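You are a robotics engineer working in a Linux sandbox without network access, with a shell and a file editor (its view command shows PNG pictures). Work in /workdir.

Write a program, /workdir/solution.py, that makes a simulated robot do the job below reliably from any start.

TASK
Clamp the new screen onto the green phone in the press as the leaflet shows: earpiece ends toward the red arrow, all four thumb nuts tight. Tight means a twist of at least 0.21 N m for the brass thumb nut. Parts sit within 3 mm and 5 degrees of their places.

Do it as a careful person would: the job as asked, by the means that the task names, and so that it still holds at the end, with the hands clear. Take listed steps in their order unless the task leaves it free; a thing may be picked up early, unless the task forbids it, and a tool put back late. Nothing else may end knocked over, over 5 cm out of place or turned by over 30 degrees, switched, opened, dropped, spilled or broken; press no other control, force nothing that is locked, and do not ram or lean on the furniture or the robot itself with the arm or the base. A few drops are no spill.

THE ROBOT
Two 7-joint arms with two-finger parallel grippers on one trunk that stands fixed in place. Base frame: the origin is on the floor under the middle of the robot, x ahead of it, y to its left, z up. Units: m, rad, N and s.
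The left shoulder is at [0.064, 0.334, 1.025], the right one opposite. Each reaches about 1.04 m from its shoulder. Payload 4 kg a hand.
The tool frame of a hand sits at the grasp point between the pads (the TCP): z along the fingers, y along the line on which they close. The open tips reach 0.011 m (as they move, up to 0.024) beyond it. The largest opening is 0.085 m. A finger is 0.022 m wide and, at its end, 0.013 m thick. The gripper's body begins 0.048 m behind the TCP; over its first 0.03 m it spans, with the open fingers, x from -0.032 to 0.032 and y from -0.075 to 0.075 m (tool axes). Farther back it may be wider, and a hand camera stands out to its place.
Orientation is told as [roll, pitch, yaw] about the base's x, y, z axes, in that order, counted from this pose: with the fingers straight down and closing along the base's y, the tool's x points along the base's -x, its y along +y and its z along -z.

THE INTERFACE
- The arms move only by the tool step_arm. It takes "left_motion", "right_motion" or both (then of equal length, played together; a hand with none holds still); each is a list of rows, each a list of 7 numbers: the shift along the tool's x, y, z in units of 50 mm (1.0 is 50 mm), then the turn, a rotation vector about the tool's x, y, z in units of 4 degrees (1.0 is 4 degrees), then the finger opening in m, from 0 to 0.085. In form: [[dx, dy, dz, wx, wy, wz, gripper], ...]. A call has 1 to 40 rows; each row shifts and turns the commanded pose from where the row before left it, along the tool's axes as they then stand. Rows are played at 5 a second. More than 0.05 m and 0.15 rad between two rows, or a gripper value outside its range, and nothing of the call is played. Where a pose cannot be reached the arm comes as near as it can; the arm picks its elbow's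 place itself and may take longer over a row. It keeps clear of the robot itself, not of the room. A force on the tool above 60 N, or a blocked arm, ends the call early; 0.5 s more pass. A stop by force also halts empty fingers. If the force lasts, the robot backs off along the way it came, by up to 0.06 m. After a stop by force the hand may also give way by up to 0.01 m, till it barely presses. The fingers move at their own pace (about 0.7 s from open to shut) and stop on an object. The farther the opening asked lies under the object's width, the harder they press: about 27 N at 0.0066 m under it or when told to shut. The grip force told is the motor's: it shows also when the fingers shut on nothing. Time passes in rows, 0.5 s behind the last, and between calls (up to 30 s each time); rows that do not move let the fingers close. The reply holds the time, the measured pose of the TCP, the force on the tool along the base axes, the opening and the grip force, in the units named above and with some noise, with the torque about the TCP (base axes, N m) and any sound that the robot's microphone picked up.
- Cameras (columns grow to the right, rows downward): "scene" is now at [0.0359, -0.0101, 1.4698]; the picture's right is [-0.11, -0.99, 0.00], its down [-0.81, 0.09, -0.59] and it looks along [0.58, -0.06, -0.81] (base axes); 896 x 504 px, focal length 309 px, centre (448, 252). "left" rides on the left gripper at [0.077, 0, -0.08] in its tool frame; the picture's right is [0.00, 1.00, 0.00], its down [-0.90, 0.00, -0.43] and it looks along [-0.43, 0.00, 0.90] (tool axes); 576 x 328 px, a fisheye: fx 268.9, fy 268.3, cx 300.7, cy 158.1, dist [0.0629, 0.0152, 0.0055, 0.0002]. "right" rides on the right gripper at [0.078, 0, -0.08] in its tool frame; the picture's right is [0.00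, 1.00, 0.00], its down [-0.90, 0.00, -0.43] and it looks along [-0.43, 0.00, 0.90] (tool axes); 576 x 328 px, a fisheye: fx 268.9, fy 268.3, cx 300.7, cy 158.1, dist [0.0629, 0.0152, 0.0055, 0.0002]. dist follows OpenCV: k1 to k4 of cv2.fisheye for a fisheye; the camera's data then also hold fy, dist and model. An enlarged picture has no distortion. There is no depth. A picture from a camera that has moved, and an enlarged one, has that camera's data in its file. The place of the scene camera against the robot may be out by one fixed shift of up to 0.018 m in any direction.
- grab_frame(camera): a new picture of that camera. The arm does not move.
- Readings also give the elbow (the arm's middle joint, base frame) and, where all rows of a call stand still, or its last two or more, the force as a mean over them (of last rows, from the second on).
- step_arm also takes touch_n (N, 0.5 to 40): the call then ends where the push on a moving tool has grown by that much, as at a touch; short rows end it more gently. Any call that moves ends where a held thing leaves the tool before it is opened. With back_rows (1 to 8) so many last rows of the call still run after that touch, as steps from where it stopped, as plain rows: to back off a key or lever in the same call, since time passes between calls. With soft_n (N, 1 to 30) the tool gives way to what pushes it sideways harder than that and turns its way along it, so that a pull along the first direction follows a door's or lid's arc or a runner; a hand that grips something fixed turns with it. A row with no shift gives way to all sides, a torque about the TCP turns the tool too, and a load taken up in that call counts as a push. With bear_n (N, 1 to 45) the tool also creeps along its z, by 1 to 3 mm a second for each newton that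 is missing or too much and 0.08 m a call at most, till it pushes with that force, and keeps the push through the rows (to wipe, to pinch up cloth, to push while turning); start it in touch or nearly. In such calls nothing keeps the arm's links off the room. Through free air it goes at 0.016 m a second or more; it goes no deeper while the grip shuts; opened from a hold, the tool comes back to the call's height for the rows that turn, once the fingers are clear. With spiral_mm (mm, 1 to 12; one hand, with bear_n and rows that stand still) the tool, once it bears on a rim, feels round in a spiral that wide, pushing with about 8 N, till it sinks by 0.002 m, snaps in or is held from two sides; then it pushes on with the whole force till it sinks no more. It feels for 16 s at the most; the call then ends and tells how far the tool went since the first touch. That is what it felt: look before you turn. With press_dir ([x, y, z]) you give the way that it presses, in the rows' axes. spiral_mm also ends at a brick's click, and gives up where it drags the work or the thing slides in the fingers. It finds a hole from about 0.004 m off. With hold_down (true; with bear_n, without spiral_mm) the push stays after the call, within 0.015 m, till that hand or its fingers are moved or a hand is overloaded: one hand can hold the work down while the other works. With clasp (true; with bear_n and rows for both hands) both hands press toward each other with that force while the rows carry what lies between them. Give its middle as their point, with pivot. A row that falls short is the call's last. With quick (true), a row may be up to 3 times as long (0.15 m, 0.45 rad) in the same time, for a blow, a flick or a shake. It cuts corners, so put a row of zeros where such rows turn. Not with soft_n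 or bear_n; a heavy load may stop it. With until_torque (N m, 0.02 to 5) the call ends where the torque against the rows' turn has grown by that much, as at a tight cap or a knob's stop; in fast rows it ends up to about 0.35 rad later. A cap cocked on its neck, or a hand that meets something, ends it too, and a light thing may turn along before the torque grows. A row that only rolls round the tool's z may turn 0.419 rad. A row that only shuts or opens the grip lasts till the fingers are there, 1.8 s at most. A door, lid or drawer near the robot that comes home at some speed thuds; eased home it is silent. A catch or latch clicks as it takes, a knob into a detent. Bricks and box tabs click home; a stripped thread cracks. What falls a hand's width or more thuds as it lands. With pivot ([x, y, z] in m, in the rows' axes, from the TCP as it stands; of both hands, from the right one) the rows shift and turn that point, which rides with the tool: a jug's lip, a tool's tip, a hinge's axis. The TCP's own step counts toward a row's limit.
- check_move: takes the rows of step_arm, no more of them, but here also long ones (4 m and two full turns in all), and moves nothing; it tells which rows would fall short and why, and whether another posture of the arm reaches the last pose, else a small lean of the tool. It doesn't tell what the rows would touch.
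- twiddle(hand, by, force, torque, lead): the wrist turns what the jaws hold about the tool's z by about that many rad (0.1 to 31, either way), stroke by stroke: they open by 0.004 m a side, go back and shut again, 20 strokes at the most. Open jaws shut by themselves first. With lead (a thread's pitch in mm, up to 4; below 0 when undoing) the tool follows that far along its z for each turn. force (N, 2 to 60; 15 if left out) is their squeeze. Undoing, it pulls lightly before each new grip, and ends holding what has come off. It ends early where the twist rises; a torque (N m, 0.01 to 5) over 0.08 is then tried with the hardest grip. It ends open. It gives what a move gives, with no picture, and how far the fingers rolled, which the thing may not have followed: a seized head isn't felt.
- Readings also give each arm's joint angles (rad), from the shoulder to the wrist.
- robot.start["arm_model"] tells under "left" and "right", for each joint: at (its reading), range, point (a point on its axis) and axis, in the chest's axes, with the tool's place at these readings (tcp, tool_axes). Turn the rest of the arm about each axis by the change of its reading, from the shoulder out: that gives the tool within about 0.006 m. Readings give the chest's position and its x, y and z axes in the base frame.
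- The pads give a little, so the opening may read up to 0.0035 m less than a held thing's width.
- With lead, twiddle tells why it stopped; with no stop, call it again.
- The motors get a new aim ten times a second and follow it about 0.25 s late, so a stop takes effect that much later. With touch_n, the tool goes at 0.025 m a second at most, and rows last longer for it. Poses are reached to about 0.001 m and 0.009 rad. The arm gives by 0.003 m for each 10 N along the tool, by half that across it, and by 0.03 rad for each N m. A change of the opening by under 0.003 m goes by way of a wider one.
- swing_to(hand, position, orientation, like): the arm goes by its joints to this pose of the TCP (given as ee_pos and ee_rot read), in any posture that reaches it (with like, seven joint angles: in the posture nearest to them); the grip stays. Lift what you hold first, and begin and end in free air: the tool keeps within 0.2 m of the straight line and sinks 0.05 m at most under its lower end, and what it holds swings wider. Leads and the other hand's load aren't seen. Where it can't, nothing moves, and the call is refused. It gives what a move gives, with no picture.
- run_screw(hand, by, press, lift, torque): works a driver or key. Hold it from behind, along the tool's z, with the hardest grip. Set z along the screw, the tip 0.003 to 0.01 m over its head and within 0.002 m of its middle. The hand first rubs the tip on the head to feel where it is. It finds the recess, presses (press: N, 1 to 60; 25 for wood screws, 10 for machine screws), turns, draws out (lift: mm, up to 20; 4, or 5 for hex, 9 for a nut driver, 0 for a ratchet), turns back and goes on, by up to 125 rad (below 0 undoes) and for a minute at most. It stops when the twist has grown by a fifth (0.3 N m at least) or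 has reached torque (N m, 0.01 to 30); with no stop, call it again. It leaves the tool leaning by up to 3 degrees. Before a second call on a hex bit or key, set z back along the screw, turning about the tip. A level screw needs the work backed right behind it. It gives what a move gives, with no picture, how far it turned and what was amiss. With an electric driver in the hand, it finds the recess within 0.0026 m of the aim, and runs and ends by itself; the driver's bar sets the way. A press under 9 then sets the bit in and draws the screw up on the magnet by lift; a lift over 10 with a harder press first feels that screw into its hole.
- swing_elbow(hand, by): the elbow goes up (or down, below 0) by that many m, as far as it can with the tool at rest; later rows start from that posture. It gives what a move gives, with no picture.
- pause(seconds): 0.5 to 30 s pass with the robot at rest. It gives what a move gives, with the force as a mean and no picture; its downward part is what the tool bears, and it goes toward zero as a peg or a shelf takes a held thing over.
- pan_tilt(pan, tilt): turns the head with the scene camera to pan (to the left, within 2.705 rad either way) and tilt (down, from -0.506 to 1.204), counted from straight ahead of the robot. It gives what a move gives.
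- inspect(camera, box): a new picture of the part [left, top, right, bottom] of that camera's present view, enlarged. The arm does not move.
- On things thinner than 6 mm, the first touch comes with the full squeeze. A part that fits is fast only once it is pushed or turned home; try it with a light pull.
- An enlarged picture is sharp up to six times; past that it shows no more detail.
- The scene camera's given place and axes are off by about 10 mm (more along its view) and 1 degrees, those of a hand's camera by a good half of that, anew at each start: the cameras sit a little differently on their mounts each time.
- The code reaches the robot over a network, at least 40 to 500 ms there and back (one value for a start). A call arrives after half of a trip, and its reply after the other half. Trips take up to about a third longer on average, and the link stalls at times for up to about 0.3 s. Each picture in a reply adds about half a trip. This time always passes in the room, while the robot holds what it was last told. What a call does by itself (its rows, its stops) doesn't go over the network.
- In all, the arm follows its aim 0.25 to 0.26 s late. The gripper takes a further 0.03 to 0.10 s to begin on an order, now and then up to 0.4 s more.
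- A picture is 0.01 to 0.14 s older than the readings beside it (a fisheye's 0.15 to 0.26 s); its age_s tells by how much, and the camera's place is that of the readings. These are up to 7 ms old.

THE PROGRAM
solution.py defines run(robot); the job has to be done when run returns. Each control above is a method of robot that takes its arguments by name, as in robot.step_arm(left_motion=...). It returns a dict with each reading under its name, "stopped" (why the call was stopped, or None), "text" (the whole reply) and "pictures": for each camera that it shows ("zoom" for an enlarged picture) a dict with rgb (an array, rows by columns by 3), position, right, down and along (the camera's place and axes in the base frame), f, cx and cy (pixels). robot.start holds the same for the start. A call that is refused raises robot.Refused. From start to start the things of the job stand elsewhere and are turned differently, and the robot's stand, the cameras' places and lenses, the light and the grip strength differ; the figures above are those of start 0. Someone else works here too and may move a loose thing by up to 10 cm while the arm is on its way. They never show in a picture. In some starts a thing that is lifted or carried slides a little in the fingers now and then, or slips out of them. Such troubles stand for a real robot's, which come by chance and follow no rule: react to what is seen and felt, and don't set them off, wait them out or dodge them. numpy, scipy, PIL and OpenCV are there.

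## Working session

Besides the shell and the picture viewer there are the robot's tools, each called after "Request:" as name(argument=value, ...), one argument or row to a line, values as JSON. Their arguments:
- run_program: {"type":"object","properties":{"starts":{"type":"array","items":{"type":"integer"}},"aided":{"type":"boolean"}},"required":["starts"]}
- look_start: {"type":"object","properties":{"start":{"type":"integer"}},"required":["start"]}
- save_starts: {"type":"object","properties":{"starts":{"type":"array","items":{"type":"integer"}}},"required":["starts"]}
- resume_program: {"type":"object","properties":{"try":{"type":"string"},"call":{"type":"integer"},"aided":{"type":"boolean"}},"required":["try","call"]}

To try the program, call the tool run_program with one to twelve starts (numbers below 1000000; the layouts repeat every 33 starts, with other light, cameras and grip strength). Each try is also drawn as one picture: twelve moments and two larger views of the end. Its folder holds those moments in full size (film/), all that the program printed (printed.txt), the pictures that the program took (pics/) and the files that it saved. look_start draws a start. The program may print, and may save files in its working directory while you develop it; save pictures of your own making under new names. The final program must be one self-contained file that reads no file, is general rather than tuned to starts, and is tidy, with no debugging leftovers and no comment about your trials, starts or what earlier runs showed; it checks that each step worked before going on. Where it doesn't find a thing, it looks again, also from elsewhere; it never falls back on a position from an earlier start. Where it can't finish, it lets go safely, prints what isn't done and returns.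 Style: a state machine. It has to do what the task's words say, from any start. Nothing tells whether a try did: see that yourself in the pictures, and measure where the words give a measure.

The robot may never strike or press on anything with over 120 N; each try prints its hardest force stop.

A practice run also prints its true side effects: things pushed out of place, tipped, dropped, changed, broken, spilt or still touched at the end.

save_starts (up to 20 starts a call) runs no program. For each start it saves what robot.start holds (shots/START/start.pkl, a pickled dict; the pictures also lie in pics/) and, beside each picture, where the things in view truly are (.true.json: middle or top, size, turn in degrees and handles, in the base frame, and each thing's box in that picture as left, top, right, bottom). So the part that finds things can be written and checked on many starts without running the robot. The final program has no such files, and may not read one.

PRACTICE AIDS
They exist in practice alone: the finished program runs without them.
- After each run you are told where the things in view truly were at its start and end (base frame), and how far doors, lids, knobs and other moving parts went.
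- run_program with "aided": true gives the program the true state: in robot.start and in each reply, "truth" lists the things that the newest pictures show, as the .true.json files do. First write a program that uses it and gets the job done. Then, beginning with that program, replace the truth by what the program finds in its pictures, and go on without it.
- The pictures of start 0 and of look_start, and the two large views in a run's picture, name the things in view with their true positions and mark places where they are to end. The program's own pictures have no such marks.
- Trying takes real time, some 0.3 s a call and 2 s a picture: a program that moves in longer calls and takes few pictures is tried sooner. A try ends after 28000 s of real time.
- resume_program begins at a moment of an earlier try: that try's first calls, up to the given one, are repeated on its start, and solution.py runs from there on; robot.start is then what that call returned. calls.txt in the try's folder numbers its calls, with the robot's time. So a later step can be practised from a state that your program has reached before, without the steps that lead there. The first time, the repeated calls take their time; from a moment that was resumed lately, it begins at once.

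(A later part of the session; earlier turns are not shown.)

Request:
run_program(
  starts=[68,81,82],
)

```text
start 68: the program ran to its end; ended at 2123 s after 564 calls; force stops 0; side effects: none; picture: runs/053_start68/film.png
truly, at the start (base frame, m): orange rubber pad middle [0.389, 0.042, 0.752], turned -54.0 degrees; screenless green phone middle [0.369, -0.117, 0.753], turned -57.0 degrees; white-edged new screen middle [0.601, -0.084, 0.752], turned 22.0 degrees; orange rubber pad middle [0.592, 0.088, 0.748], turned 178.0 degrees; clear press plate middle [0.592, -0.387, 0.757], turned -85.0 degrees; brass thumb nut middle [0.347, -0.208, 0.747], turned 29.0 degrees; brass thumb nut middle [0.568, -0.485, 0.747], turned 90.0 degrees; brass thumb nut middle [0.641, -0.235, 0.747], turned 93.0 degrees; brass thumb nut middle [0.445, -0.34, 0.747], turned 114.0 degrees; flip phone middle [0.4, 0.195, 0.748], turned -86.0 degrees; travel charger middle [0.519, 0.194, 0.748], turned -96.0 degrees; earphones middle [0.615, 0.195, 0.748], turned -87.0 degrees; mailer right inner wall middle [0.445, 0.309, 0.741], turned to 0.0 degrees (shut 90.0, open 0.0)
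truly, at the end (base frame, m): orange rubber pad middle [0.48, -0.215, 0.754], turned -90.0 degrees; screenless green phone middle [0.48, -0.215, 0.761], turned -90.0 degrees; white-edged new screen middle [0.48, -0.216, 0.765], turned -90.0 degrees; orange rubber pad middle [0.48, -0.215, 0.769], turned 90.0 degrees; clear press plate middle [0.48, -0.216, 0.789], turned -90.0 degrees; brass thumb nut middle [0.424, -0.167, 0.787], turned -35.0 degrees; brass thumb nut middle [0.536, -0.263, 0.787], turned 72.0 degrees; brass thumb nut middle [0.536, -0.167, 0.787], turned 71.0 degrees; brass thumb nut middle [0.424, -0.263, 0.787], turned 22.0 degrees; mailer right front ear middle [0.361, 0.38, 0.741], turned to -0.0 degrees (shut 90.0, open 0.0); mailer right outer wall middle [0.445, 0.373, 0.741], turned to -0.0 degrees (shut 90.0, open 0.0); mailer right wall top middle [0.445, 0.34, 0.741], turned to 0.0 degrees (shut 90.0, open 0.0); mailer right inner wall middle [0.445, 0.309, 0.741], turned to 0.0 degrees (shut 90.0, open 0.0); mailer front wall middle [0.36, 0.495, 0.741], turned to 0.0 degrees (shut 90.0, open 0.0); flip phone middle [0.4, 0.195, 0.748], turned -86.0 degrees; mailer middle [0.445, 0.495, 0.741], turned -90.0 degrees
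truly, parts that move: mailer right inner wall turns from 90 (shut) to 0 (open) degrees: 0 at the start, 0 to 0 on the way, 0 at the end; mailer right front ear turns from 90 (shut) to 0 (open) degrees: -0 at the start, -0 to -0 on the way, -0 at the end; mailer right outer wall turns from 90 (shut) to 0 (open) degrees: -0 at the start, -0 to -0 on the way, -0 at the end; mailer right wall top turns from 90 (shut) to 0 (open) degrees: 0 at the start, 0 to 0 on the way, 0 at the end; mailer front wall turns from 90 (shut) to 0 (open) degrees: 0 at the start, 0 to 0 on the way, 0 at the end; mailer right back ear turns from 90 (shut) to 0 (open) degrees: 0 at the start, 0 to 0 on the way, 0 at the end; mailer right lid wing turns from 90 (shut) to 0 (open) degrees: 0 at the start, 0 to 0 on the way, 0 at the end
lower: the screen has left the fingers
take: the nut has left the fingers
take: the nut did not come up
carry: stopped (right hand): the held thing left the tool; the commanded pose is now the measured one
take: the nut did not come up
Done: the press is loaded and its four nuts are tight.

start 81: the program ran to its end; ended at 1337 s after 360 calls; force stops 0; side effects: none; picture: runs/053_start81/film.png
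truly, at the start (base frame, m): orange rubber pad middle [0.468, 0.117, 0.75], turned -2.0 degrees; screenless green phone middle [0.458, -0.106, 0.752], turned -173.0 degrees; white-edged new screen middle [0.698, -0.095, 0.751], turned -170.0 degrees; orange rubber pad middle [0.698, 0.075, 0.753], turned -78.0 degrees; clear press plate middle [0.695, -0.326, 0.757], turned -93.0 degrees; brass thumb nut middle [0.706, -0.224, 0.747], turned -170.0 degrees; brass thumb nut middle [0.559, -0.429, 0.747], turned -38.0 degrees; brass thumb nut middle [0.539, -0.272, 0.747], turned 53.0 degrees; brass thumb nut middle [0.466, -0.236, 0.747], turned -25.0 degrees; flip phone middle [0.5, 0.245, 0.748], turned -86.0 degrees; travel charger middle [0.619, 0.244, 0.748], turned -96.0 degrees; earphones middle [0.715, 0.245, 0.748], turned -87.0 degrees; mailer right inner wall middle [0.545, 0.359, 0.741], turned to 0.0 degrees (shut 90.0, open 0.0); mailer right wall top middle [0.545, 0.39, 0.741], turned to 0.0 degrees (shut 90.0, open 0.0)
truly, at the end (base frame, m): orange rubber pad middle [0.58, -0.165, 0.769], turned -90.0 degrees; screenless green phone middle [0.58, -0.164, 0.761], turned -90.0 degrees; white-edged new screen middle [0.58, -0.165, 0.765], turned -90.0 degrees; orange rubber pad middle [0.58, -0.165, 0.754], turned -90.0 degrees; clear press plate middle [0.58, -0.165, 0.789], turned -90.0 degrees; brass thumb nut middle [0.636, -0.117, 0.787], turned -148.0 degrees; brass thumb nut middle [0.524, -0.117, 0.787], turned -92.0 degrees; brass thumb nut middle [0.524, -0.213, 0.787], turned 104.0 degrees; brass thumb nut middle [0.636, -0.213, 0.787], turned -51.0 degrees; mailer right front ear middle [0.461, 0.43, 0.741], turned to -0.0 degrees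 (shut 90.0, open 0.0); flip phone middle [0.5, 0.245, 0.748], turned -86.0 degrees; mailer right inner wall middle [0.545, 0.359, 0.741], turned to 0.0 degrees (shut 90.0, open 0.0); mailer right wall top middle [0.545, 0.39, 0.741], turned to 0.0 degrees (shut 90.0, open 0.0); mailer right outer wall middle [0.545, 0.423, 0.741], turned to -0.0 degrees (shut 90.0, open 0.0); mailer front wall middle [0.46, 0.545, 0.741], turned to 0.0 degrees (shut 90.0, open 0.0); mailer middle [0.545, 0.545, 0.741], turned -90.0 degrees
truly, parts that move: mailer right inner wall turns from 90 (shut) to 0 (open) degrees: 0 at the start, 0 to 0 on the way, 0 at the end; mailer right wall top turns from 90 (shut) to 0 (open) degrees: 0 at the start, 0 to 0 on the way, 0 at the end; mailer right front ear turns from 90 (shut) to 0 (open) degrees: -0 at the start, -0 to -0 on the way, -0 at the end; mailer right outer wall turns from 90 (shut) to 0 (open) degrees: -0 at the start, -0 to -0 on the way, -0 at the end; mailer front wall turns from 90 (shut) to 0 (open) degrees: 0 at the start, 0 to 0 on the way, 0 at the end; mailer right back ear turns from 90 (shut) to 0 (open) degrees: 0 at the start, 0 to 0 on the way, 0 at the end
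Done: the press is loaded and its four nuts are tight.

start 82: the program ran to its end; ended at 1366 s after 349 calls; force stops 0; side effects: none; picture: runs/053_start82/film.png
truly, at the start (base frame, m): orange rubber pad middle [0.463, 0.138, 0.748], turned 172.0 degrees; screenless green phone middle [0.466, -0.064, 0.755], turned -122.0 degrees; white-edged new screen middle [0.661, -0.062, 0.751], turned 14.0 degrees; orange rubber pad middle [0.642, 0.096, 0.75], turned 21.0 degrees; clear press plate middle [0.689, -0.319, 0.757], turned 119.0 degrees; brass thumb nut middle [0.444, -0.261, 0.747], turned 113.0 degrees; brass thumb nut middle [0.492, -0.426, 0.747], turned 137.0 degrees; brass thumb nut middle [0.452, -0.318, 0.747], turned 68.0 degrees; brass thumb nut middle [0.75, -0.189, 0.747], turned -87.0 degrees; flip phone middle [0.5, 0.245, 0.748], turned -86.0 degrees; travel charger middle [0.619, 0.244, 0.748], turned -96.0 degrees
truly, at the end (base frame, m): orange rubber pad middle [0.58, -0.165, 0.769], turned 90.0 degrees; screenless green phone middle [0.58, -0.165, 0.761], turned -90.0 degrees; white-edged new screen middle [0.58, -0.165, 0.765], turned -90.0 degrees; orange rubber pad middle [0.58, -0.165, 0.754], turned 90.0 degrees; clear press plate middle [0.58, -0.165, 0.789], turned 90.0 degrees; brass thumb nut middle [0.524, -0.213, 0.787], turned 88.0 degrees; brass thumb nut middle [0.524, -0.117, 0.787], turned 84.0 degrees; brass thumb nut middle [0.636, -0.213, 0.787], turned 30.0 degrees; brass thumb nut middle [0.636, -0.117, 0.787], turned -23.0 degrees; mailer right front ear middle [0.461, 0.43, 0.741], turned to -0.0 degrees (shut 90.0, open 0.0); flip phone middle [0.5, 0.245, 0.748], turned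 -86.0 degrees; mailer right inner wall middle [0.545, 0.358, 0.741], turned to 0.0 degrees (shut 90.0, open 0.0); mailer right wall top middle [0.545, 0.39, 0.741], turned to 0.0 degrees (shut 90.0, open 0.0); mailer right outer wall middle [0.545, 0.422, 0.741], turned to -0.0 degrees (shut 90.0, open 0.0); mailer front wall middle [0.46, 0.545, 0.741], turned to 0.0 degrees (shut 90.0, open 0.0); mailer middle [0.545, 0.545, 0.741], turned -90.0 degrees
truly, parts that move: mailer right front ear turns from 90 (shut) to 0 (open) degrees: -0 at the start, -0 to -0 on the way, -0 at the end; mailer right inner wall turns from 90 (shut) to 0 (open) degrees: 0 at the start, 0 to 0 on the way, 0 at the end; mailer right wall top turns from 90 (shut) to 0 (open) degrees: 0 at the start, 0 to 0 on the way, 0 at the end; mailer right outer wall turns from 90 (shut) to 0 (open) degrees: -0 at the start, -0 to -0 on the way, -0 at the end; mailer front wall turns from 90 (shut) to 0 (open) degrees: 0 at the start, 0 to 0 on the way, 0 at the end; mailer right back ear turns from 90 (shut) to 0 (open) degrees: 0 at the start, 0 to 0 on the way, 0 at the end
Done: the press is loaded and its four nuts are tight.
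```

```bash
cd /workdir; md5sum solution.py runs/046_start20/solution.py runs/053_*/solution.py; for d in runs/046_* runs/047_* runs/051_* runs/053_*; do grep -v '^Done' $d/printed.txt | cut -c1-60 | sed "s|^|$(basename $d) |"; done; cat runs/046_*/printed.txt runs/047_*/printed.txt runs/051_*/printed.txt runs/053_*/printed.txt | cut -c1-45 | sort | uniq -c
```

```text
6e07129dfc9254cb81fbb4be397f4f24  solution.py
6e07129dfc9254cb81fbb4be397f4f24  runs/046_start20/solution.py
6e07129dfc9254cb81fbb4be397f4f24  runs/053_start68/solution.py
6e07129dfc9254cb81fbb4be397f4f24  runs/053_start81/solution.py
6e07129dfc9254cb81fbb4be397f4f24  runs/053_start82/solution.py
046_start22 take: the nut is not between the fingers
046_start25 take: the nut is not between the fingers
047_start28 take: the screen did not come up
047_start30 lower: the screen sits badly in the fingers
047_start30 lower: the screen sits badly in the fingers
047_start31 take: the nut is not between the fingers
047_start32 take: the screen did not come up
047_start32 take: the nut is not between the fingers
051_start66 carry: stopped (right hand): the held thing left the tool; t
051_start66 carry: stopped (right hand): the held thing left the tool; t
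051_start66 take: the nut did not come up
051_start66 take: the nut did not come up
051_start70 carry: stopped (right hand): the held thing left the tool; t
051_start70 carry: stopped (right hand): the held thing left the tool; t
051_start70 carry: stopped (right hand): the held thing left the tool; t
051_start70 take: the nut is not between the fingers
051_start72 turn_nut: the nut will not go tight
051_start73 lower: the screen sits badly in the fingers
051_start75 take: the pad did not come up
051_start75 carry: stopped (right hand): the held thing left the tool; t
051_start78 take: the pad did not come up
051_start79 carry: stopped (right hand): the held thing left the tool; t
051_start83 lower: the screen sits badly in the fingers
051_start83 lower: the screen sits badly in the fingers
053_start68 lower: the screen has left the fingers
053_start68 take: the nut has left the fingers
053_start68 take: the nut did not come up
053_start68 carry: stopped (right hand): the held thing left the tool; t
053_start68 take: the nut did not come up
     26 Done: the press is loaded and its four nuts a
      8 carry: stopped (right hand): the held thing l
      1 lower: the screen has left the fingers
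      5 lower: the screen sits badly in the fingers
      4 take: the nut did not come up
      1 take: the nut has left the fingers
      5 take: the nut is not between the fingers
      2 take: the pad did not come up
      2 take: the screen did not come up
      1 turn_nut: the nut will not go tight
```

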